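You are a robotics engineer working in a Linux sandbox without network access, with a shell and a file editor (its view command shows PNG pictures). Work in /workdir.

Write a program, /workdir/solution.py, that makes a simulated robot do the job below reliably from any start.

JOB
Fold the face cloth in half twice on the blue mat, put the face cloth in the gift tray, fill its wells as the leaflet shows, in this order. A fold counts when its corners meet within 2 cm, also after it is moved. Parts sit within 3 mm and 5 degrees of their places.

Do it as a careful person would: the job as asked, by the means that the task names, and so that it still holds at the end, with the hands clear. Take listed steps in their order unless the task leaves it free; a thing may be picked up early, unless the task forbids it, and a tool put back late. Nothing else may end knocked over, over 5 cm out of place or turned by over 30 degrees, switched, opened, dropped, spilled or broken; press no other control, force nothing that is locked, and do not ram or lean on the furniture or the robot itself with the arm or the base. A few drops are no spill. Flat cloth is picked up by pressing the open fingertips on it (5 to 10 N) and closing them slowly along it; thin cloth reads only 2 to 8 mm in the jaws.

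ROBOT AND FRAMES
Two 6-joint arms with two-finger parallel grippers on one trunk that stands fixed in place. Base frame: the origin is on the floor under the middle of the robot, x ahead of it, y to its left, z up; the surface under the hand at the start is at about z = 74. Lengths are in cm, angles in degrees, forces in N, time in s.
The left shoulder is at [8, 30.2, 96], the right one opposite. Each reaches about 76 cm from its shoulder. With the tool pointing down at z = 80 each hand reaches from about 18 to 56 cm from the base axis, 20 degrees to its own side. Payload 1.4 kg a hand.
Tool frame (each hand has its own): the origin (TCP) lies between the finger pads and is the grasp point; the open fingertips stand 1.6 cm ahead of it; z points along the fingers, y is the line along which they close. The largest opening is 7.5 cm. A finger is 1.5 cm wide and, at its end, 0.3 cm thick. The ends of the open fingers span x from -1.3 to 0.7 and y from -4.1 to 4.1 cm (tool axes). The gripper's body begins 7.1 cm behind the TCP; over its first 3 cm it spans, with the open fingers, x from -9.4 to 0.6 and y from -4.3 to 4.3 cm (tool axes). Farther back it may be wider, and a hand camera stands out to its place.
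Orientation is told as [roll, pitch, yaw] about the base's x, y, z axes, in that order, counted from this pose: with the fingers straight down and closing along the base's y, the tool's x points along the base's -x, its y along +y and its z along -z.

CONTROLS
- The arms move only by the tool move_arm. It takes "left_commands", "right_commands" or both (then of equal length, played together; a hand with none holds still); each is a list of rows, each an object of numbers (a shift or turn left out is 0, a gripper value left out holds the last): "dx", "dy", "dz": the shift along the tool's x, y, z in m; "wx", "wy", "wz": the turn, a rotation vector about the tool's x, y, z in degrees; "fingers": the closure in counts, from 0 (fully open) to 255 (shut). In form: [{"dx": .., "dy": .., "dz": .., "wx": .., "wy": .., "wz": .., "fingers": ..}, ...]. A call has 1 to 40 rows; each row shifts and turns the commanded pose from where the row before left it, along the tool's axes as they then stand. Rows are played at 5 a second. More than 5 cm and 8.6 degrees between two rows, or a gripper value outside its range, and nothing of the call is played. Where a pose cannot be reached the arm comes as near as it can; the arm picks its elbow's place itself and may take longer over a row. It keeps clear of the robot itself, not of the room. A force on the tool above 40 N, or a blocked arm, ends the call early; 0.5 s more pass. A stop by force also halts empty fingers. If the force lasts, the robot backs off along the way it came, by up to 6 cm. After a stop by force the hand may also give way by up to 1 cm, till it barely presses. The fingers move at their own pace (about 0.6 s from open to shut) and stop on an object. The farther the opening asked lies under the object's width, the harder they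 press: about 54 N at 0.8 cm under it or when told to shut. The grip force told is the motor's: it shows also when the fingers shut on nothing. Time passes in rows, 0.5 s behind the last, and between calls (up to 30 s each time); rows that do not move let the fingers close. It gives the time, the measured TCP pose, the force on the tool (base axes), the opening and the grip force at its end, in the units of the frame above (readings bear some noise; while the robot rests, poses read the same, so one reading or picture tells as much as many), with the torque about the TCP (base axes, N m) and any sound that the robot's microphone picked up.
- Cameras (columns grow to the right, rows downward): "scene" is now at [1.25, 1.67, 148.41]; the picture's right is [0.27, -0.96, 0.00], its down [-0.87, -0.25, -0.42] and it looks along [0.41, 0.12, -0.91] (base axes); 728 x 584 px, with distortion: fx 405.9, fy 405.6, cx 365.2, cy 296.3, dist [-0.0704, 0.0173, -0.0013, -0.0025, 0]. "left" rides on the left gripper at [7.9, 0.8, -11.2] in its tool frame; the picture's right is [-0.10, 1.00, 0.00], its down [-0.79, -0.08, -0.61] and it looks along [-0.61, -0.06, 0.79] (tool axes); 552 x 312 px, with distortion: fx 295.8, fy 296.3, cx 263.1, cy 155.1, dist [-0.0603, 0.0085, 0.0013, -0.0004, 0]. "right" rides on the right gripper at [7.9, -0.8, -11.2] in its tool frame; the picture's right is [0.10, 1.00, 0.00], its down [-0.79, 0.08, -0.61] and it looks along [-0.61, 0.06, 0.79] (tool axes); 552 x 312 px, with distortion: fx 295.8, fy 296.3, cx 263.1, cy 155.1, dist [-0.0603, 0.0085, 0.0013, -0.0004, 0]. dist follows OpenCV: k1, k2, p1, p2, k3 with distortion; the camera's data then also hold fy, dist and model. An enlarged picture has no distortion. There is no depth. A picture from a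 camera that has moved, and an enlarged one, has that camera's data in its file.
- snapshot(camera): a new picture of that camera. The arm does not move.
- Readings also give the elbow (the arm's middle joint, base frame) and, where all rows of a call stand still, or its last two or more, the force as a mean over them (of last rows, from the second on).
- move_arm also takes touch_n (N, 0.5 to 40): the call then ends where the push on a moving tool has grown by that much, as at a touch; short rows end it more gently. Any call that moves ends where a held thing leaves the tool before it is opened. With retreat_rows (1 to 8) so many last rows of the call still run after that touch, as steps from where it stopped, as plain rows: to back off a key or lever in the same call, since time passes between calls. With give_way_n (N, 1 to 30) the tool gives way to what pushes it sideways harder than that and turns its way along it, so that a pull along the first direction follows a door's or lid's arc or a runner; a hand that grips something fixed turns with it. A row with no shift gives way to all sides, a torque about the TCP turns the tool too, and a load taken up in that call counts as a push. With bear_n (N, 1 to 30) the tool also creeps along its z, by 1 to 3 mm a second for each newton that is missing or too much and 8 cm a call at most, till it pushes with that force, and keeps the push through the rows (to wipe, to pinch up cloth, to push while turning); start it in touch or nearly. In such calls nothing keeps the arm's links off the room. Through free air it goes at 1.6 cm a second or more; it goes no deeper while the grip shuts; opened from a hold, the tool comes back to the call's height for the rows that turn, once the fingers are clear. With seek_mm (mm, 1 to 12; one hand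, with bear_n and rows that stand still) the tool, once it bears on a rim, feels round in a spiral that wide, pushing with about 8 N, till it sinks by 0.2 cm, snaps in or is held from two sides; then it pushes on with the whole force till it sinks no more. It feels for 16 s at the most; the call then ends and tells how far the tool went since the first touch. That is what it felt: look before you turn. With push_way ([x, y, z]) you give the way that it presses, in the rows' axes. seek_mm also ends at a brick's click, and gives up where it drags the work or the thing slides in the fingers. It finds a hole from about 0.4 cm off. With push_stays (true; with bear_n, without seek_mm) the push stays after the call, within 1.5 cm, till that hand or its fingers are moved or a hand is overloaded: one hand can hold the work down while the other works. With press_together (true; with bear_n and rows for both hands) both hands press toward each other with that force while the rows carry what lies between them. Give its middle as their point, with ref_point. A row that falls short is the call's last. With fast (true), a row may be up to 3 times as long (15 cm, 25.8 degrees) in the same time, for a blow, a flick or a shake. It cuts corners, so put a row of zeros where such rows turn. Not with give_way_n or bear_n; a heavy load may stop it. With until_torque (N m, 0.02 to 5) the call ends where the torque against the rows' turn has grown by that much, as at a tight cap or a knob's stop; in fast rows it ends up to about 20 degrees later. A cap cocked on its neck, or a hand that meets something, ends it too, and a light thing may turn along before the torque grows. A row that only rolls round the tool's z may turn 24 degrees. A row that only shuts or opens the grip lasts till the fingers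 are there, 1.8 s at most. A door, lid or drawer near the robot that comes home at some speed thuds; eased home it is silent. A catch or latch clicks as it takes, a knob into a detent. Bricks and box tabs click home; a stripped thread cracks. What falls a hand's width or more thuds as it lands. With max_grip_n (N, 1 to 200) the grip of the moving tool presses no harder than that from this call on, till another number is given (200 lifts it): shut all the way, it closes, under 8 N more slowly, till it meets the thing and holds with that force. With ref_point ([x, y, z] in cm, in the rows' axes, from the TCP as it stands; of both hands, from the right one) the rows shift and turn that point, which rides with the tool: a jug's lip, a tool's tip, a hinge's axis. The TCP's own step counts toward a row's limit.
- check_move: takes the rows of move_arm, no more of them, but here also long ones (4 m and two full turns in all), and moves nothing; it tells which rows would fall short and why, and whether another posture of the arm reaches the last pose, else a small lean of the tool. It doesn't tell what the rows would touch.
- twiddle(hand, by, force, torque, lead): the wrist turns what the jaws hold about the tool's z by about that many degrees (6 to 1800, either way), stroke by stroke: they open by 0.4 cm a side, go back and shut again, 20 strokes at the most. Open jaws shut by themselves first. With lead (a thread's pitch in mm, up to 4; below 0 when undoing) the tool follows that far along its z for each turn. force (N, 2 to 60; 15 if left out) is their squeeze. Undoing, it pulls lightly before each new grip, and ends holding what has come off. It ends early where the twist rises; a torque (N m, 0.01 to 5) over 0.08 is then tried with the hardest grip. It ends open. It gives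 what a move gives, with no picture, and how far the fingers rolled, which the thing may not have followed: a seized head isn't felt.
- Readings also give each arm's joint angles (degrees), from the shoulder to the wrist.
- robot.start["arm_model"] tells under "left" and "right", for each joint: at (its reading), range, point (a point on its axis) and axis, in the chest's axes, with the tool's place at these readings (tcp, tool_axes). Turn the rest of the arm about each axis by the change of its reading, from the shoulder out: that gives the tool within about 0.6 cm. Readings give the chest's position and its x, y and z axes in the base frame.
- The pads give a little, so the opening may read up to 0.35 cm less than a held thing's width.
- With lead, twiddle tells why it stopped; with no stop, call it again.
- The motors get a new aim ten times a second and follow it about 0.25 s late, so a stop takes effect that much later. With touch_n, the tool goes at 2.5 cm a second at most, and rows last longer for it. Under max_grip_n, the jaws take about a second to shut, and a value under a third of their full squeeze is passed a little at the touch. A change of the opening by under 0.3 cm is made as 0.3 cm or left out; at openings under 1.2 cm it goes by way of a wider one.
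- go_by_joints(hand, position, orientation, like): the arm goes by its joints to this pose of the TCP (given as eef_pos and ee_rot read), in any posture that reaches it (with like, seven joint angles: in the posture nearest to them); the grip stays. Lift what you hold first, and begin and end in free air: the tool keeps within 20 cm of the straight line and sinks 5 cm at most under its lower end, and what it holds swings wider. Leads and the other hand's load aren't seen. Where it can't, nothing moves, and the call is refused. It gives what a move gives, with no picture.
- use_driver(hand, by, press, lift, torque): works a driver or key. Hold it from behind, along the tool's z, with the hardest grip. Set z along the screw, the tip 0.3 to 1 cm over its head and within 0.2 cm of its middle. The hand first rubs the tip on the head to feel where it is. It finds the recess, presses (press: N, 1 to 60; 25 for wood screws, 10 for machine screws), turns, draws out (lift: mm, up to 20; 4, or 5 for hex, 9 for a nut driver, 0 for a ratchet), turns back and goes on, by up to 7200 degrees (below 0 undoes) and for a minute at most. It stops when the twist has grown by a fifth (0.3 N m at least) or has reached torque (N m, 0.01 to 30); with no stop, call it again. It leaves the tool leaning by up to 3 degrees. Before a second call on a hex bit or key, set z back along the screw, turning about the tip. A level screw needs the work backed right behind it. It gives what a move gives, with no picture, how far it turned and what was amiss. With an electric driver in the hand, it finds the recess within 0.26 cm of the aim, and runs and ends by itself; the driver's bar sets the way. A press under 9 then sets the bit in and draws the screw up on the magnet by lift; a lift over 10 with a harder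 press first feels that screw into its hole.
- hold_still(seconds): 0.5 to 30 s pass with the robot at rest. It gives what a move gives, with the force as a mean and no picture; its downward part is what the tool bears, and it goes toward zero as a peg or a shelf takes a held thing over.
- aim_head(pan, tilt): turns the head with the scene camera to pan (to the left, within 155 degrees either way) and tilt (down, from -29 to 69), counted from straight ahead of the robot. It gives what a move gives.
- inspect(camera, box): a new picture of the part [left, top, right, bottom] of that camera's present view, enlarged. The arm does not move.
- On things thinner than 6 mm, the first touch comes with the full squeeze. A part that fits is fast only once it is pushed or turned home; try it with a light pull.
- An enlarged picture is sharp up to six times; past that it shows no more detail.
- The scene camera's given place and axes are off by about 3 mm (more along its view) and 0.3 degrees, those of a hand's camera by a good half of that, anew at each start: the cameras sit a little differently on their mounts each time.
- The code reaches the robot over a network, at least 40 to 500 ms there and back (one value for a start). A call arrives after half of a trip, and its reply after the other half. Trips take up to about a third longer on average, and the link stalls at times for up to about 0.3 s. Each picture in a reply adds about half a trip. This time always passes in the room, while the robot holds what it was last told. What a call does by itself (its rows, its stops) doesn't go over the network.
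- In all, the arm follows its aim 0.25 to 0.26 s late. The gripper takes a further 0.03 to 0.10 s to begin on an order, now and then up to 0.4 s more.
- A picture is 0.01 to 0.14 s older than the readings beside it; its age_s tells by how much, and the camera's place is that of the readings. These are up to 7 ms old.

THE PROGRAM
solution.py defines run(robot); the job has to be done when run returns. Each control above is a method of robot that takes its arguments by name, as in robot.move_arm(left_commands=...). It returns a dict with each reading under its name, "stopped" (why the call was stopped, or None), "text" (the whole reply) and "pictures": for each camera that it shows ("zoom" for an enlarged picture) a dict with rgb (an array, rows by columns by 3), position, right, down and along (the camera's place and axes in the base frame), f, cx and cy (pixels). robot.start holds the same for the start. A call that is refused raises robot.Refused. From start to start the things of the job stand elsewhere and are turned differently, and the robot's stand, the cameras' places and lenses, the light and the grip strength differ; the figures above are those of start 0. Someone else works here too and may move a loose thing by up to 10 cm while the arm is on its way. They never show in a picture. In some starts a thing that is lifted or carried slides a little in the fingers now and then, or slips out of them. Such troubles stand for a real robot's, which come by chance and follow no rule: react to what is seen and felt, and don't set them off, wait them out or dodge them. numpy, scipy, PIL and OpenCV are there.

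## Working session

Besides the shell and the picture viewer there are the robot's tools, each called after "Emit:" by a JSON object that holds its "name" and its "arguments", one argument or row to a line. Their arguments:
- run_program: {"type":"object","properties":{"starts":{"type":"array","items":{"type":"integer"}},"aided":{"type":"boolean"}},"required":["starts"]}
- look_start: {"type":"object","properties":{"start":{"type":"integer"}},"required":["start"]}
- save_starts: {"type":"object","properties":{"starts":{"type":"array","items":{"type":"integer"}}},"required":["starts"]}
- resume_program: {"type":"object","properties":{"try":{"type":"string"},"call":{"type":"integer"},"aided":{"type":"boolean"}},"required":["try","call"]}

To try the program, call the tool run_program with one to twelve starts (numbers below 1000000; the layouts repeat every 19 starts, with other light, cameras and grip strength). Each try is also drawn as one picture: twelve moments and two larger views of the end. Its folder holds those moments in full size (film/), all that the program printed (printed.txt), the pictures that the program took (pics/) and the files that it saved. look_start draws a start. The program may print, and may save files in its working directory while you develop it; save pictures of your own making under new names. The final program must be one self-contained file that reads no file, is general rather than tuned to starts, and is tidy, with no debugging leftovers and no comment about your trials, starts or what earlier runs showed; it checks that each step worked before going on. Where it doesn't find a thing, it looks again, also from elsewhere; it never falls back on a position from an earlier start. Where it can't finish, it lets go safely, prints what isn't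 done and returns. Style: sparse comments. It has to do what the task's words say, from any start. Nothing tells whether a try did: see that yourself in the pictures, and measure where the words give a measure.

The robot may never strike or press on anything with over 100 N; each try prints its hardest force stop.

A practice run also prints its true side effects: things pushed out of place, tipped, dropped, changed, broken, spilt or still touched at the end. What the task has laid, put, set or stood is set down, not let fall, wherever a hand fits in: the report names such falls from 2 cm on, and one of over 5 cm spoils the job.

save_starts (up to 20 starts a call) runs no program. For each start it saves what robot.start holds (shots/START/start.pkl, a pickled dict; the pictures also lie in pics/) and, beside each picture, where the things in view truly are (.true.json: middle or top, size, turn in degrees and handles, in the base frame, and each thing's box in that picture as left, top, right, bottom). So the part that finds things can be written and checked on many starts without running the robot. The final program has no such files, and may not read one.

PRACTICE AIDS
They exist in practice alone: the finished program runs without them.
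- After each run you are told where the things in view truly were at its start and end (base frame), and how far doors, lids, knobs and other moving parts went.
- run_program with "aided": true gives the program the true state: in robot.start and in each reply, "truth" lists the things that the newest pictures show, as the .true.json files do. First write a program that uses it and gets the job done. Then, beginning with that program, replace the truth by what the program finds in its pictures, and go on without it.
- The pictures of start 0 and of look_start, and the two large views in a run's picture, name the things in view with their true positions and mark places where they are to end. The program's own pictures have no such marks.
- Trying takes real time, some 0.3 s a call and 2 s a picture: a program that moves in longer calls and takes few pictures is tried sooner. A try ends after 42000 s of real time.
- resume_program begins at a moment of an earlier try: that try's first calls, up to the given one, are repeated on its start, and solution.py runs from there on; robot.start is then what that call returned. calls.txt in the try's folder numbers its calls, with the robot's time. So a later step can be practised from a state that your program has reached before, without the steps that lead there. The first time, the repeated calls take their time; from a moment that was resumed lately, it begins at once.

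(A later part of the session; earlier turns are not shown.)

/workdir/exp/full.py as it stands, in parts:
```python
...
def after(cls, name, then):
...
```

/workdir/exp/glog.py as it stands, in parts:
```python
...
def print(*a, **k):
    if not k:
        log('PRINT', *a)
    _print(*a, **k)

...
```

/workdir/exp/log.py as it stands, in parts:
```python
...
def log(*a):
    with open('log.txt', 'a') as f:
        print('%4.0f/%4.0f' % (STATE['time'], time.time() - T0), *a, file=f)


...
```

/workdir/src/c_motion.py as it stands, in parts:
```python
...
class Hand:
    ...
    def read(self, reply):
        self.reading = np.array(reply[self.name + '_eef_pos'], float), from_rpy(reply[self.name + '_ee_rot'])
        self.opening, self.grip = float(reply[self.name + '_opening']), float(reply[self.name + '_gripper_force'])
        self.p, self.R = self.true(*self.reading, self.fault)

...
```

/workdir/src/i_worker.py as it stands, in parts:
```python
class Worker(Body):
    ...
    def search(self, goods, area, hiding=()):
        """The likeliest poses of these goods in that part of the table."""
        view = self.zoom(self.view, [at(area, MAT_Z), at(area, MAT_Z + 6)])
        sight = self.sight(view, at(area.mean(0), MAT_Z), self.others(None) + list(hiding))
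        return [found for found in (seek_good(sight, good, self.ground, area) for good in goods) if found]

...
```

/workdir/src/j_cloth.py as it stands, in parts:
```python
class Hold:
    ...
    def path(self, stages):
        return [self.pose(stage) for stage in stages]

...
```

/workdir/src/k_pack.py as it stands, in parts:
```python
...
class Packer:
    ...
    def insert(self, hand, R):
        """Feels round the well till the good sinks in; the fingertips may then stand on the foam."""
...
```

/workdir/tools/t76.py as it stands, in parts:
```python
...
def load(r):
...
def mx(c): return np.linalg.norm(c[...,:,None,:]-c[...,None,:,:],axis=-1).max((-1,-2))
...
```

```bash
cd /workdir; cat exp/cloth.py; cat tools/t76.py
```

```text
def _run(robot):
    w = Worker(robot)
    f = Folder(w)
    w.get_ready()
    f.fold_and_pack()
"""corner offsets (a, b) relative to corner 1 on the mat after fold 2 and in the tray after letting go; tuning"""
import sys,re,pickle,glob,numpy as np
np.set_printoptions(precision=2,suppress=True,linewidth=200)
def load(r):
    L=open(r+'/log.txt').read().split('\n')
    st={}
    with open(r+'/state.pkl','rb') as f:
        while True:
            try: st.update(pickle.load(f))
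            except EOFError: break
    _,ahead,side=list(st.values())[0]
    C=lambda l:np.array(eval(re.search(r'\[\[.*\]\]',l)[0]))
    i=[k for k,l in enumerate(L) if '== fold_twice' in l][0];j=[k for k,l in enumerate(L) if '== to_tray' in l][0]
    rot=lambda a:np.array([[np.cos(a),np.sin(a)],[side*np.sin(a),-side*np.cos(a)]])
    M=rot(np.radians(ahead))
    c0=C([l for l in L if '== fold_once' in l][0]);u=c0[:,:2]@M.T;order=np.lexsort((c0[:,2],u[:,1]<u[:,1].mean()));order=order[[0,1,3,2]]
    one=c0[order][:,:2]@M.T
    mat=C(L[i])[order][:,:2]@M.T
    m=[l for l in L[i:j+1] if '## over' in l]
    tray=C(L[j])[order][:,:2]@rot(np.radians(float(m[-1].split()[-1])-45*side)).T if m else mat
    return np.r_[one[1]-one[0],one[2]-one[3]],mat-mat[0],tray-tray[0],side,m[-1].split('over')[1] if m else ''
def mx(c): return np.linalg.norm(c[...,:,None,:]-c[...,None,:,:],axis=-1).max((-1,-2))
if __name__=='__main__':
    D={}
    for r in sorted(sum((glob.glob('/workdir/data/r%s_*'%n) for n in sys.argv[1:]),[])):
        try: D[r[-7:]]=load(r)
        except Exception as e: print(r,repr(e));continue
        o,m,t,s,x=D[r[-7:]];print(r[-7:],'%2d'%s,'one',o.round(1),'mat',m[1:].ravel().round(1),'%.1f'%mx(m),'d',(t-m)[1:].ravel().round(1),'%.1f'%mx(t),x)
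    mats=np.array([v[1] for v in D.values()]);ds=np.array([v[2]-v[1] for v in D.values() if v[4]])
    print('one',np.mean([v[0] for v in D.values()],0),np.std([v[0] for v in D.values()],0))
    print('mat',mats.mean(0)[1:].ravel(),mats.std(0)[1:].ravel());print('d',ds.mean(0)[1:].ravel(),ds.std(0)[1:].ravel())
    def sh(s): return np.array([[0,0],[s[0],s[2]],[s[1]+s[3],s[4]-s[2]],[s[3],s[4]]])
    rng=np.random.default_rng(0);noise=rng.normal(0,0.08,(len(mats),len(ds),4,2))
    def cost(s):
        m=mats[:,None]+sh(s)+noise;v=np.maximum(mx(m),mx(m+ds[None]))
        return np.round([(1/(1+np.exp(-(v-1.9)/0.12))).mean(),(v>2).mean(),np.median(v)],5)
    from scipy.optimize import minimize
    print('now',cost(np.zeros(5)));r=minimize(lambda s:cost(s)[0],np.zeros(5),method='Powell');print('static lead, moving lead, aside, end shift, end run',r.x,cost(r.x))
```

```bash
cd /workdir && cat > tools/t140.py <<'E'
"""lay-down in the tray: corners (along, across, z) relative to the hand after each call"""
import sys,re,glob,pickle,numpy as np
np.set_printoptions(precision=1,suppress=True,linewidth=250,floatmode='fixed',sign=' ')
C=lambda l:np.array(eval(re.search(r'\[\[[-\d.,\[\]]+\]\]',l)[0]))
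P=lambda l:np.array(re.search(r' [lr]\[([-\d. ]+)\] e',l)[1].split(),float)
for r in sorted(sum((glob.glob('/workdir/data/r%s*'%n) for n in sys.argv[1:]),[])):
    L=open(r+'/log.txt').read().split('\n')
    i=[k for k,l in enumerate(L) if '== fold_twice' in l][0];j=[k for k,l in enumerate(L) if '== to_tray' in l][0]
    order=np.argsort(C(L[i])[:,2]);m=[k for k in range(i,j) if '## over' in L[k]][-1];a=np.radians(float(L[m].split()[-1]))
    M=np.array([[np.cos(a),np.sin(a),0],[-np.sin(a),np.cos(a),0],[0,0,1]])
    rows=[k for k in range(i,j) if '[[' in L[k] and ' e[' in L[k]]
    before=[k for k in rows if k<m][-2:];after=[k for k in rows if k>m]
    ref=P(L[after[0]])*[1,1,0]+[0,0,74.5]
    print(r[-7:],L[m].split('over')[1])
    for k in before+after[:1]+after[3:4]+after[-1:]:
        print('    hand',M@(P(L[k])-ref),re.search(r' o\d\.\d+',L[k])[0],*[M@(x-ref) for x in C(L[k])[order]],'old'*('old' in L[k]))
E
python3 tools/t140.py 047_451 047_455 047_467 047_459 047_463 047_454 047_460
```

```text
047_451  right 0 0 held 1.36 45
    hand [  6.5   0.3  19.3]  o1.36 [  1.3   0.2  16.6] [  1.1   1.3  19.1] [  1.2   0.5  19.9] [  2.0   1.3  20.2] 
    hand [ 0.0  0.0  4.6]  o1.36 [-5.0 -0.2  1.8] [-5.4  0.8  4.4] [-5.3  0.1  5.2] [-4.4  0.8  5.5] 
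    hand [ 0.0  0.0  4.6]  o1.36 [-5.0 -0.2  1.8] [-5.4  0.8  4.4] [-5.3  0.1  5.2] [-4.4  0.8  5.5] 
    hand [-0.8  0.3  3.1]  o1.36 [-5.8 -0.6  0.7] [-6.3  1.1  3.0] [-6.1  0.3  3.8] [-5.3  1.1  4.1] 
    hand [-17.1 -15.0  23.4]  o3.99 [-4.7 -1.0  0.3] [-6.5  0.6  1.0] [-6.8 -0.3  1.8] [-6.1  0.6  2.3] 
047_454  left 2 0 held 1.37 122
    hand [ 7.3 -0.3 19.4]  o1.37 [ 1.8 -0.1 15.4] [ 1.0 -0.9 18.3] [ 1.7 -0.8 19.4] [  2.8   0.4  20.2] 
    hand [ 0.0 -0.1  5.0]  o1.37 [-5.3 -1.3  1.0] [-6.3 -0.8  3.9] [-5.5 -0.8  5.0] [-4.5  0.4  5.9] 
    hand [ 0.0  0.0  5.0]  o1.37 [-5.3 -1.3  1.0] [-6.3 -0.8  3.9] [-5.6 -0.8  5.0] [-4.5  0.4  5.9] 
    hand [ 0.2  0.2  3.4]  o1.37 [-5.2 -1.1  0.6] [-5.9 -1.0  2.5] [-5.2 -0.8  3.3] [-4.3  0.5  4.3] 
    hand [77.2 -3.6 24.2]  o3.95 [-5.5  1.1  0.3] [-5.9 -0.3  1.0] [-5.4 -0.4  1.5] [-4.8  1.0  1.9] 
047_455  left 0 0 held 1.17 302
    hand [  6.0   0.0  19.2]  o1.20 [  2.4   0.4  12.8] [ 0.4 -0.6 15.5] [ 1.1 -0.1 17.0] [  1.3   0.0  17.7] 
    hand [ 0.1 -0.1  4.9]  o1.17 [-5.5  0.0  0.3] [-6.4 -0.5  3.4] [-5.1  0.1  4.7] [-4.8  0.3  5.3] 
    hand [ 0.0  0.0  4.9]  o1.17 [-5.6 -0.1  0.3] [-6.6 -0.5  3.4] [-5.2  0.2  4.7] [-4.8  0.2  5.2] 
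    hand [ 0.0  0.0  3.6]  o1.17 [-5.4 -0.7  0.3] [-6.6 -0.2  2.4] [-5.2  0.3  3.6] [-4.9  0.5  4.1] 
    hand [-76.1   5.0  24.2]  o4.00 [-5.7 -2.5  0.3] [-6.7 -0.7  2.0] [-6.1 -0.5  3.0] [-5.9  0.4  3.6] 
047_459  right 0 0 held 1.36 30
    hand [  6.9   0.1  19.3]  o1.36 [  1.3   0.5  15.2] [  0.8   0.1  18.4] [  1.7   1.4  19.5] [  2.0   1.5  20.0] 
    hand [ 0.0  0.0  4.8]  o1.36 [-5.4  0.4  0.7] [-6.1 -0.2  3.9] [-5.1  1.1  5.0] [-4.9  1.2  5.6] 
    hand [ 0.0  0.0  4.8]  o1.36 [-5.4  0.4  0.7] [-6.1 -0.2  3.9] [-5.1  1.1  5.0] [-4.9  1.2  5.6] 
    hand [-0.3  0.3  3.1]  o1.36 [-6.0  1.0  0.4] [-6.4 -0.1  2.5] [-5.4  1.3  3.5] [-5.1  1.3  4.1] 
    hand [-17.0 -21.7  23.3]  o3.98 [-6.0  1.6  0.4] [-6.7 -0.0  1.0] [-6.2  0.8  1.6] [-5.9  1.2  2.2] 
047_460  right 0 0 held 1.37 53
    hand [  6.9   0.2  19.2]  o1.37 [  1.9   1.0  17.7] [ 1.7 -0.7 18.8] [  1.9   0.7  20.5] [  2.2   0.7  21.0] 
    hand [ 0.0  0.0  4.6]  o1.37 [-5.0  0.6  3.1] [-5.1 -1.1  4.3] [-4.9  0.4  5.9] [-4.6  0.4  6.4] 
    hand [ 0.0  0.0  4.6]  o1.37 [-5.0  0.6  3.1] [-5.2 -1.1  4.2] [-4.9  0.4  5.9] [-4.6  0.4  6.4] 
    hand [-0.6  0.1  3.0]  o1.37 [-5.5  0.8  1.8] [-5.7 -1.1  2.7] [-5.4  0.4  4.3] [-5.1  0.4  4.8] 
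    hand [-18.1 -12.4  23.6]  o3.99 [-5.4 -0.1  0.3] [-5.8 -1.5  0.8] [-6.4 -0.1  1.3] [-6.1  0.3  2.0] 
047_463  right 0 0 held 1.32 46
    hand [  6.9   0.2  19.4]  o1.32 [ 1.8 -0.2 16.5] [ 1.4 -0.0 18.7] [  1.4   0.1  19.7] [  2.1   1.5  19.5] 
    hand [ 0.0  0.0  4.7]  o1.32 [-5.3 -0.5  1.8] [-5.7 -0.2  4.0] [-5.7 -0.0  5.0] [-4.9  1.3  4.8] 
    hand [ 0.0  0.0  4.7]  o1.32 [-5.3 -0.5  1.8] [-5.7 -0.2  4.0] [-5.7 -0.0  5.0] [-4.9  1.3  4.8] 
    hand [-0.3  0.2  3.2]  o1.32 [-5.7 -0.3  0.6] [-6.0 -0.1  2.6] [-6.0  0.0  3.6] [-5.1  1.4  3.6] 
    hand [-19.2 -16.3  23.6]  o4.00 [-5.8  1.2  0.3] [-6.2  0.2  0.9] [-6.6  0.5  1.5] [-5.8  1.7  2.0] 
047_467  right 0 0 held 1.23 132
    hand [  6.1   0.4  19.2]  o1.23 [  5.0   1.8  11.8] [  1.1   1.4  15.5] [  1.4   0.7  17.4] [  1.7   1.3  17.7] 
    hand [ 0.1  0.1  4.7]  o1.23 [-1.8  3.0  0.4] [-6.1  0.8  3.3] [-5.1  0.3  4.8] [-4.7  0.7  5.3] 
    hand [ 0.0  0.0  4.7]  o1.23 [-1.8  3.0  0.4] [-6.1  0.8  3.3] [-5.0  0.2  4.8] [-4.7  0.7  5.3] 
    hand [ 0.1  0.1  3.5]  o1.23 [-1.9  2.9  0.5] [-6.3  0.7  2.3] [-5.2  0.1  3.6] [-4.8  0.6  4.1] 
    hand [-15.3  18.4  23.4]  o3.99 [-2.1  5.6  0.3] [-6.2  0.5  0.3] [-5.8  0.5  0.8] [-5.7  0.8  1.4] 
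```

```bash
cd /workdir && cat > tools/t141.py <<'E'
"""last ridge pinch: openings through the transfer against the change of the bottom corner"""
import sys,re,glob,pickle,numpy as np
sys.path.insert(0,'/workdir/tools')
from t76 import load,mx
np.set_printoptions(precision=1,suppress=True,linewidth=250,floatmode='fixed',sign=' ')
C=lambda l:np.array(eval(re.search(r'\[\[[-\d.,\[\]]+\]\]',l)[0]))
P=lambda l:np.array(re.search(r' [lr]\[([-\d. ]+)\] e',l)[1].split(),float)
out=[]
for r in sorted(sum((glob.glob('/workdir/data/r%s*'%n) for n in sys.argv[1:]),[])):
    L=open(r+'/log.txt').read().split('\n')
    try: o,m,t,side,x=load(r)
    except Exception: continue
    i=[k for k,l in enumerate(L) if '== fold_twice' in l][0];j=[k for k,l in enumerate(L) if '== to_tray' in l][0]
    order=np.argsort(C(L[i])[:,2])
    ks=[k for k in range(i,j) if 'max_grip_n bear_n' in L[k] and re.search(r' (10|11)r',L[k])]
    if not ks: continue
    k=ks[-1];rows=[l for l in L[k:j] if ' e[' in l]
    os=[float(re.search(r' o(\d\.\d+)',l)[1]) for l in rows[:5]]
    rise=(C(L[k])-C(L[k-1]))[order[0],2];hang=[l for l in rows if P(l)[2]>88][0]
    d=(t-m)[1:]
    out.append((np.linalg.norm(d.mean(0)),'%s side %2d n%d open %s held %s rise %.1f hang %s  bottom %s  rest %.1f  mat %.1f tray %.1f %s'%(r[-7:],side,len(ks),' '.join('%.2f'%v for v in os),x.split()[4] if 'held' in x else '',rise,(C(hang)[order,2]-P(hang)[2])[[0,3]],-d.mean(0),abs(d-d.mean(0)).max(),mx(m),mx(t),x.split()[:3])))
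for v,s in sorted(out): print('%.1f'%v,s)
E
python3 tools/t141.py 045 046 047
```

```text
0.0 046_440 side  1 n2 open 1.46 1.46 1.46 1.43 1.43 held 1.43 rise 1.8 hang [-4.1 -1.3]  bottom [-0.0  0.0]  rest 0.3  mat 2.1 tray 2.0 ['right', '0', '0']
0.0 045_422 side  1 n1 open 1.41 1.41 1.39 1.37 1.37 held 1.37 rise 0.2 hang [-4.8 -1.5]  bottom [-0.0  0.0]  rest 0.4  mat 1.1 tray 1.0 ['right', '0', '0']
0.1 046_445 side  1 n1 open 1.40 1.38 1.36 1.36 1.36 held 1.36 rise 0.2 hang [-5.6 -2.1]  bottom [-0.1 -0.0]  rest 0.1  mat 1.3 tray 1.4 ['right', '0', '0']
0.1 047_463 side  1 n1 open 1.38 1.35 1.32 1.32 1.32 held 1.32 rise 0.1 hang [-5.0 -2.3]  bottom [-0.1  0.0]  rest 0.3  mat 1.4 tray 1.5 ['right', '0', '0']
0.2 045_419 side  1 n1 open 1.43 1.43 1.40 1.40 1.40 held 1.40 rise 0.1 hang [-2.6  1.1]  bottom [ 0.0  0.2]  rest 0.2  mat 2.1 tray 1.9 ['left', '0', '-15']
0.2 047_462 side  1 n1 open 1.32 1.29 1.27 1.27 1.26 held 1.26 rise -0.1 hang [-5.1 -1.8]  bottom [-0.2 -0.0]  rest 0.2  mat 1.2 tray 1.3 ['right', '0', '0']
0.2 045_424 side  1 n1 open 1.31 1.30 1.27 1.27 1.26 held 1.26 rise 0.8 hang [-4.1 -1.1]  bottom [-0.2  0.1]  rest 0.1  mat 1.2 tray 1.2 ['right', '0', '0']
0.2 045_426 side  1 n1 open 2.69 1.34 1.34 1.31 1.31 held 1.31 rise -0.1 hang [-4.4 -1.5]  bottom [ 0.2 -0.0]  rest 0.3  mat 1.3 tray 1.3 ['right', '0', '0']
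0.2 047_452 side  1 n2 open 1.35 1.35 1.35 1.35 1.35 held 1.35 rise 1.6 hang [-3.2  0.6]  bottom [ 0.2  0.1]  rest 0.3  mat 1.5 tray 1.6 ['left', '0', '0']
0.3 045_429 side  1 n1 open 1.46 1.46 1.43 1.43 1.43 held 1.36 rise -0.1 hang [-5.6 -1.8]  bottom [-0.2 -0.1]  rest 0.2  mat 1.9 tray 2.1 ['right', '0', '0']
0.3 045_436 side  1 n1 open 1.38 1.35 1.35 1.35 1.30 held 1.30 rise 0.0 hang [-2.7  0.7]  bottom [ 0.1  0.3]  rest 0.2  mat 1.3 tray 1.0 ['left', '0', '0']
0.3 047_460 side  1 n1 open 1.41 1.41 1.39 1.37 1.37 held 1.37 rise 1.6 hang [-3.4 -0.4]  bottom [ 0.1 -0.3]  rest 0.5  mat 1.3 tray 1.8 ['right', '0', '0']
0.4 046_447 side  1 n1 open 1.35 1.32 1.32 1.32 1.29 held 1.29 rise 0.1 hang [-3.6  1.0]  bottom [-0.0 -0.4]  rest 0.3  mat 1.5 tray 1.9 ['left', '0', '0']
0.4 045_418 side  1 n1 open 1.39 1.37 1.35 1.35 1.35 held 1.35 rise 0.4 hang [-4.6 -1.3]  bottom [ 0.1  0.4]  rest 0.1  mat 1.6 tray 1.1 ['right', '0', '15']
0.4 047_459 side  1 n1 open 1.43 1.43 1.39 1.39 1.39 held 1.36 rise -0.1 hang [-5.9 -1.6]  bottom [-0.2 -0.4]  rest 0.1  mat 1.4 tray 1.8 ['right', '0', '0']
0.4 046_442 side  1 n2 open 1.33 1.33 1.29 1.29 1.29 held 1.29 rise 1.0 hang [-4.0 -1.0]  bottom [ 0.2  0.4]  rest 0.1  mat 1.2 tray 1.0 ['right', '0', '15']
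0.5 047_450 side  1 n2 open 1.29 1.26 1.26 1.26 1.23 held 1.23 rise 1.8 hang [-3.7 -1.7]  bottom [-0.3 -0.3]  rest 0.5  mat 1.6 tray 1.1 ['right', '0', '0']
0.5 045_421 side  1 n1 open 1.35 1.32 1.29 1.29 1.26 held 1.26 rise 0.7 hang [-4.2 -1.4]  bottom [ 0.3  0.4]  rest 0.4  mat 1.5 tray 1.0 ['right', '0', '0']
0.5 045_435 side  1 n1 open 1.30 1.30 1.30 1.30 1.22 held 1.19 rise 0.0 hang [-3.1  1.7]  bottom [-0.4 -0.3]  rest 0.3  mat 1.4 tray 1.6 ['left', '2', '0']
0.6 047_453 side  1 n2 open 1.43 1.43 1.43 1.43 1.43 held 1.43 rise 1.1 hang [-1.7  1.2]  bottom [ 0.5  0.2]  rest 0.3  mat 1.1 tray 1.1 ['left', '0', '-15']
0.7 046_438 side  1 n1 open 1.29 1.29 1.29 1.29 1.25 held 1.25 rise 0.1 hang [-3.9  1.1]  bottom [-0.2 -0.6]  rest 0.2  mat 1.6 tray 1.6 ['left', '0', '0']
0.8 047_449 side  1 n1 open 1.32 1.29 1.29 1.29 1.29 held 1.29 rise 0.7 hang [-2.0  0.9]  bottom [ 0.7  0.3]  rest 0.4  mat 2.6 tray 2.0 ['left', '0', '0']
0.8 047_454 side  1 n2 open 1.44 1.44 1.44 1.44 1.44 held 1.37 rise -0.1 hang [-3.2  0.7]  bottom [-0.8 -0.1]  rest 0.2  mat 1.5 tray 1.7 ['left', '2', '0']
0.9 046_439 side  1 n1 open 1.43 1.43 1.43 1.43 1.43 held 1.30 rise 1.3 hang [-1.5  2.3]  bottom [-0.8 -0.4]  rest 0.2  mat 1.7 tray 1.8 ['left', '2', '0']
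0.9 046_446 side  1 n2 open 1.41 1.41 1.40 1.39 1.39 held 1.27 rise 1.5 hang [-1.3  1.2]  bottom [-0.5 -0.8]  rest 0.4  mat 1.4 tray 1.7 ['left', '0', '0']
0.9 045_432 side  1 n1 open 1.37 1.37 1.33 1.33 1.33 held 1.33 rise 0.1 hang [-4.2 -2.0]  bottom [ 0.6  0.7]  rest 0.3  mat 2.1 tray 1.6 ['right', '0', '0']
1.2 045_434 side  1 n1 open 1.30 1.30 1.30 1.30 1.22 held 1.22 rise -0.1 hang [-2.4  1.8]  bottom [ 1.2 -0.1]  rest 0.5  mat 1.5 tray 2.1 ['left', '2', '15']
1.3 046_437 side  1 n1 open 1.27 1.25 1.25 1.25 1.14 held 1.14 rise 0.0 hang [-4.0  2.4]  bottom [ 1.2 -0.5]  rest 0.6  mat 1.4 tray 2.2 ['left', '2', '15']
2.2 046_444 side  1 n1 open 1.29 1.26 1.23 1.23 1.23 held 1.23 rise 0.0 hang [-6.7 -1.4]  bottom [-0.6 -2.1]  rest 0.5  mat 1.9 tray 2.9 ['right', '0', '0']
2.3 047_455 side  1 n2 open 1.33 1.33 1.33 1.33 1.20 held 1.17 rise 0.6 hang [-3.3  1.2]  bottom [ 1.9  1.2]  rest 0.6  mat 1.3 tray 2.9 ['left', '0', '0']
2.4 047_451 side  1 n1 open 1.40 1.40 1.36 1.36 1.36 held 1.36 rise 0.5 hang [-5.0 -1.5]  bottom [ 2.3  0.6]  rest 0.4  mat 1.5 tray 2.4 ['right', '0', '0']
4.8 046_441 side  1 n1 open 1.26 1.23 1.22 1.22 1.22 held 1.22 rise 0.6 hang [-7.5 -1.5]  bottom [ 4.6  1.2]  rest 0.5  mat 1.1 tray 5.5 ['right', '0', '0']
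4.9 046_443 side  1 n1 open 1.30 1.28 1.24 1.24 1.24 held 1.24 rise -0.1 hang [-5.7 -2.6]  bottom [ 4.2  2.6]  rest 0.3  mat 2.8 tray 5.4 ['right', '0', '0']
6.1 047_467 side  1 n1 open 1.33 1.29 1.29 1.29 1.23 held 1.23 rise 0.0 hang [-6.5 -2.3]  bottom [-1.0 -6.0]  rest 0.4  mat 1.3 tray 6.5 ['right', '0', '0']
8.9 045_431 side  1 n2 open 1.22 1.20 1.17 1.17 1.14 held 1.14 rise 0.0 hang [-18.0  -2.4]  bottom [ 5.9 -6.6]  rest 2.3  mat 1.4 tray 9.6 ['right', '0', '0']
12.8 046_448 side  1 n1 open 1.29 1.26 1.26 1.26 1.22 held 1.22 rise -0.1 hang [-18.1   1.2]  bottom [  5.3 -11.7]  rest 0.2  mat 1.9 tray 13.6 ['right', '0', '15']
```

```bash
cd /workdir && python3 tools/t76.py 045 046 047 | cut -c1-170
```

```text
045_418  1 one [ 0.8  1.5 -0.5  1.9] mat [ 0.3  1.5 -0.1  1.6  0.4  0.5] 1.6 d [-0.1 -0.4  0.  -0.5 -0.1 -0.4] 1.1  right 0 15 held 1.35 50
045_419  1 one [ 0.4  1.2 -0.7  1. ] mat [-0.1  0.8  0.2  2.1  0.6  0.7] 2.1 d [ 0.2 -0.1  0.  -0.2 -0.2 -0.3] 1.9  left 0 -15 held 1.40 48
045_421  1 one [ 0.3  1.1 -0.3  1.6] mat [-0.1  1.1 -0.3  1.4  0.   0.5] 1.5 d [-0.3 -0.6 -0.3 -0.6 -0.2 -0. ] 1.0  right 0 0 held 1.26 30
045_422  1 one [ 0.1  0.8 -0.6  1.4] mat [-0.4  0.9 -0.7  0.8  0.3  0.2] 1.1 d [ 0.4  0.1 -0.1 -0.3 -0.3  0.1] 1.0  right 0 0 held 1.37 53
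045_424  1 one [ 0.2  0.9 -0.1  1.2] mat [-0.3  0.8  0.   1.1  0.1 -0.1] 1.2 d [ 0.3  0.   0.2 -0.1  0.1 -0.1] 1.2  right 0 0 held 1.26 34
045_426  1 one [ 0.7  1.4 -0.9  1.9] mat [ 0.3  1.3 -0.4  0.9  0.3  0.5] 1.3 d [ 0.  -0.1 -0.1 -0.  -0.5  0.1] 1.3  right 0 0 held 1.31 46
045_429  1 one [ 0.6  1.2 -0.   1. ] mat [-0.   1.1 -0.   1.9 -0.1  0.6] 1.9 d [ 0.2 -0.1  0.3  0.2  0.2  0.3] 2.1  right 0 0 held 1.36 132
045_431  1 one [ 0.6  0.6 -0.2  2.3] mat [ 0.2  0.8 -0.1 -0.6 -0.  -0.3] 1.4 d [-3.7  8.1 -6.6  6.2 -7.5  5.5] 9.6  right 0 0 held 1.14 43
045_432  1 one [ 0.7  1.4 -0.1  1.4] mat [ 0.3  1.4 -0.2  2.1  0.7  0.3] 2.1 d [-0.4 -0.9 -0.5 -0.8 -0.9 -0.5] 1.6  right 0 0 held 1.33 45
045_434  1 one [0.6 1.1 0.2 1. ] mat [ 0.1  0.9 -0.1  1.5 -0.4  0.1] 1.5 d [-1.4 -0.4 -1.   0.3 -1.1  0.5] 2.1  left 2 15 held 1.22 139
045_435  1 one [ 0.9  1.3 -0.3  1.5] mat [ 0.3  1.4 -0.6  1.2 -0.2  0.3] 1.4 d [0.4 0.1 0.4 0.3 0.3 0.6] 1.6  left 2 0 held 1.19 121
045_436  1 one [ 0.6  0.8 -0.2  1.5] mat [ 0.2  0.8 -0.4  0.9 -0.1 -0.3] 1.3 d [ 0.  -0.3 -0.2 -0.4 -0.2 -0.2] 1.0  left 0 0 held 1.30 302
046_437  1 one [ 0.5  1.4 -0.   1.6] mat [0.1 1.3 0.5 1.3 0.5 0.4] 1.4 d [-0.6  0.9 -1.2  0.4 -1.8  0.3] 2.2  left 2 15 held 1.14 140
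046_438  1 one [ 0.2  1.  -0.4  1. ] mat [-0.   1.   0.1  0.9  0.3 -0.5] 1.6 d [0.4 0.5 0.3 0.6 0.  0.7] 1.6  left 0 0 held 1.25 48
046_439  1 one [0.4 1.  0.1 1.8] mat [ 0.2  1.2 -0.1 -0.2  0.1 -0.6] 1.7 d [0.9 0.4 0.7 0.3 0.9 0.7] 1.8  left 2 0 held 1.30 141
046_440  1 one [-0.2  1.1 -1.3  1.1] mat [-0.3  1.   0.8  1.7  1.7  0.3] 2.1 d [-0.  -0.2  0.1 -0.1 -0.   0.2] 2.0  right 0 0 held 1.43 30
046_441  1 one [ 0.1  0.9 -0.1  1.3] mat [-0.2  0.9 -0.4  0.4 -0.1 -0.2] 1.1 d [-4.4 -1.  -4.4 -1.2 -5.1 -1.4] 5.5  right 0 0 held 1.22 53
046_442  1 one [-0.2  0.8 -0.   2. ] mat [-0.5  0.9  0.   0.   0.  -0.2] 1.2 d [-0.2 -0.4 -0.3 -0.4 -0.2 -0.3] 1.0  right 0 15 held 1.29 41
046_443  1 one [0.3 0.9 0.1 0.6] mat [-0.2  0.8  0.4  2.2 -0.3 -0.5] 2.8 d [-4.2 -2.7 -4.2 -2.7 -4.3 -2.3] 5.4  right 0 0 held 1.24 34
046_444  1 one [ 0.   0.7 -0.3  0.7] mat [-0.3  0.8  0.   0.8  0.7 -0.8] 1.9 d [1.1 1.8 0.7 2.  0.1 2.5] 2.9  right 0 0 held 1.23 45
046_445  1 one [ 0.4  1.1 -0.4  1.2] mat [ 0.1  1.2 -0.2  1.2 -0.  -0.1] 1.3 d [ 0.1  0.1  0.  -0.1  0.   0. ] 1.4  right 0 0 held 1.36 47
046_446  1 one [0.6 1.  0.2 1.3] mat [-0.1  0.9  0.4  1.   0.  -0.3] 1.4 d [0.4 0.8 0.2 0.5 0.9 1. ] 1.7  left 0 0 held 1.27 295
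046_447  1 one [0.6 1.2 0.2 1.5] mat [ 0.3  1.2 -0.1  1.  -0.1 -0.2] 1.5 d [ 0.3  0.5  0.1  0.4 -0.3  0.3] 1.9  left 0 0 held 1.29 28
046_448  1 one [ 0.1  0.8 -0.   0.8] mat [-0.4  0.8  0.4  1.   0.5 -0.9] 1.9 d [-5.  11.7 -5.4 11.5 -5.3 11.9] 13.6  right 0 15 held 1.22 132
047_449  1 one [-0.1  1.1  0.2  2. ] mat [-0.3  1.2  0.1  0.8  0.5 -1.3] 2.6 d [-0.3 -0.4 -0.7 -0.6 -1.   0. ] 2.0  left 0 0 held 1.29 50
047_450  1 one [ 0.4  0.9 -0.9  1.9] mat [ 0.2  0.9 -0.8  0.1 -0.2 -0.7] 1.6 d [ 0.2 -0.   0.3  0.2  0.5  0.8] 1.1  right 0 0 held 1.23 43
047_451  1 one [ 0.5  1.2 -0.1  1.5] mat [0.1 1.2 0.2 1.5 0.1 0.1] 1.5 d [-2.5 -1.  -2.2 -0.5 -2.2 -0.2] 2.4  right 0 0 held 1.36 45
047_452  1 one [ 0.5  1.5 -0.3  1.8] mat [ 0.3  1.2 -0.3  1.5 -0.   0.1] 1.5 d [ 0.1  0.1 -0.2 -0.1 -0.5 -0.2] 1.6  left 0 0 held 1.35 43
047_453  1 one [ 0.1  0.9 -0.2  1.2] mat [-0.4  0.9  0.2  1.1  0.2  0. ] 1.1 d [-0.2 -0.1 -0.5 -0.2 -0.8 -0.2] 1.1  left 0 -15 held 1.43 49
047_454  1 one [0.3 1.1 0.3 1.5] mat [-0.3  1.1  0.2  0.9 -0.1 -0.4] 1.5 d [ 1.   0.2  0.8  0.1  0.6 -0. ] 1.7  left 2 0 held 1.37 122
047_455  1 one [-0.   0.4  0.2  1.5] mat [-0.6  0.3  0.2  0.1  0.4 -0.5] 1.3 d [-1.3 -0.9 -1.9 -1.2 -2.6 -1.4] 2.9  left 0 0 held 1.17 302
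047_459  1 one [0.8 1.1 0.1 1.7] mat [ 0.4  1.2  0.2  0.4  0.3 -0.2] 1.4 d [0.2 0.5 0.2 0.4 0.1 0.4] 1.8  right 0 0 held 1.36 30
047_460  1 one [ 0.7  0.9 -0.6  1.8] mat [ 0.4  0.9 -0.7  0.3 -0.2 -0.1] 1.3 d [ 0.3  0.3  0.   0.4 -0.5  0.3] 1.8  right 0 0 held 1.37 53
047_462  1 one [ 0.3  1.2 -0.3  1.2] mat [ 0.   1.2 -0.4  1.1  0.   0.1] 1.2 d [ 0.3  0.1  0.2  0.1 -0.  -0.1] 1.3  right 0 0 held 1.26 34
047_463  1 one [ 0.4  0.9 -0.1  1. ] mat [ 0.   0.9 -0.3  1.2 -0.2 -0.2] 1.4 d [ 0.4  0.1  0.3 -0.1 -0.2 -0.1] 1.5  right 0 0 held 1.32 46
047_467  1 one [0.3 1.  0.4 1.3] mat [-0.2  0.8 -0.   0.2 -0.2 -0.5] 1.3 d [0.9 5.7 0.9 6.  1.  6.4] 6.5  right 0 0 held 1.23 132
one [ 0.38  1.04 -0.19  1.42] [0.28 0.24 0.37 0.39]
mat [-0.02  1.02 -0.06  0.99  0.16 -0.11] [0.28 0.23 0.35 0.65 0.39 0.45]
d [-0.46  0.61 -0.68  0.55 -0.87  0.69] [1.53 2.58 1.75 2.43 1.87 2.44]
now [0.48 0.41 1.85]
static lead, moving lead, aside, end shift, end run [-0.13  0.05 -0.05 -0.05 -0.03] [0.48 0.41 1.83]
```

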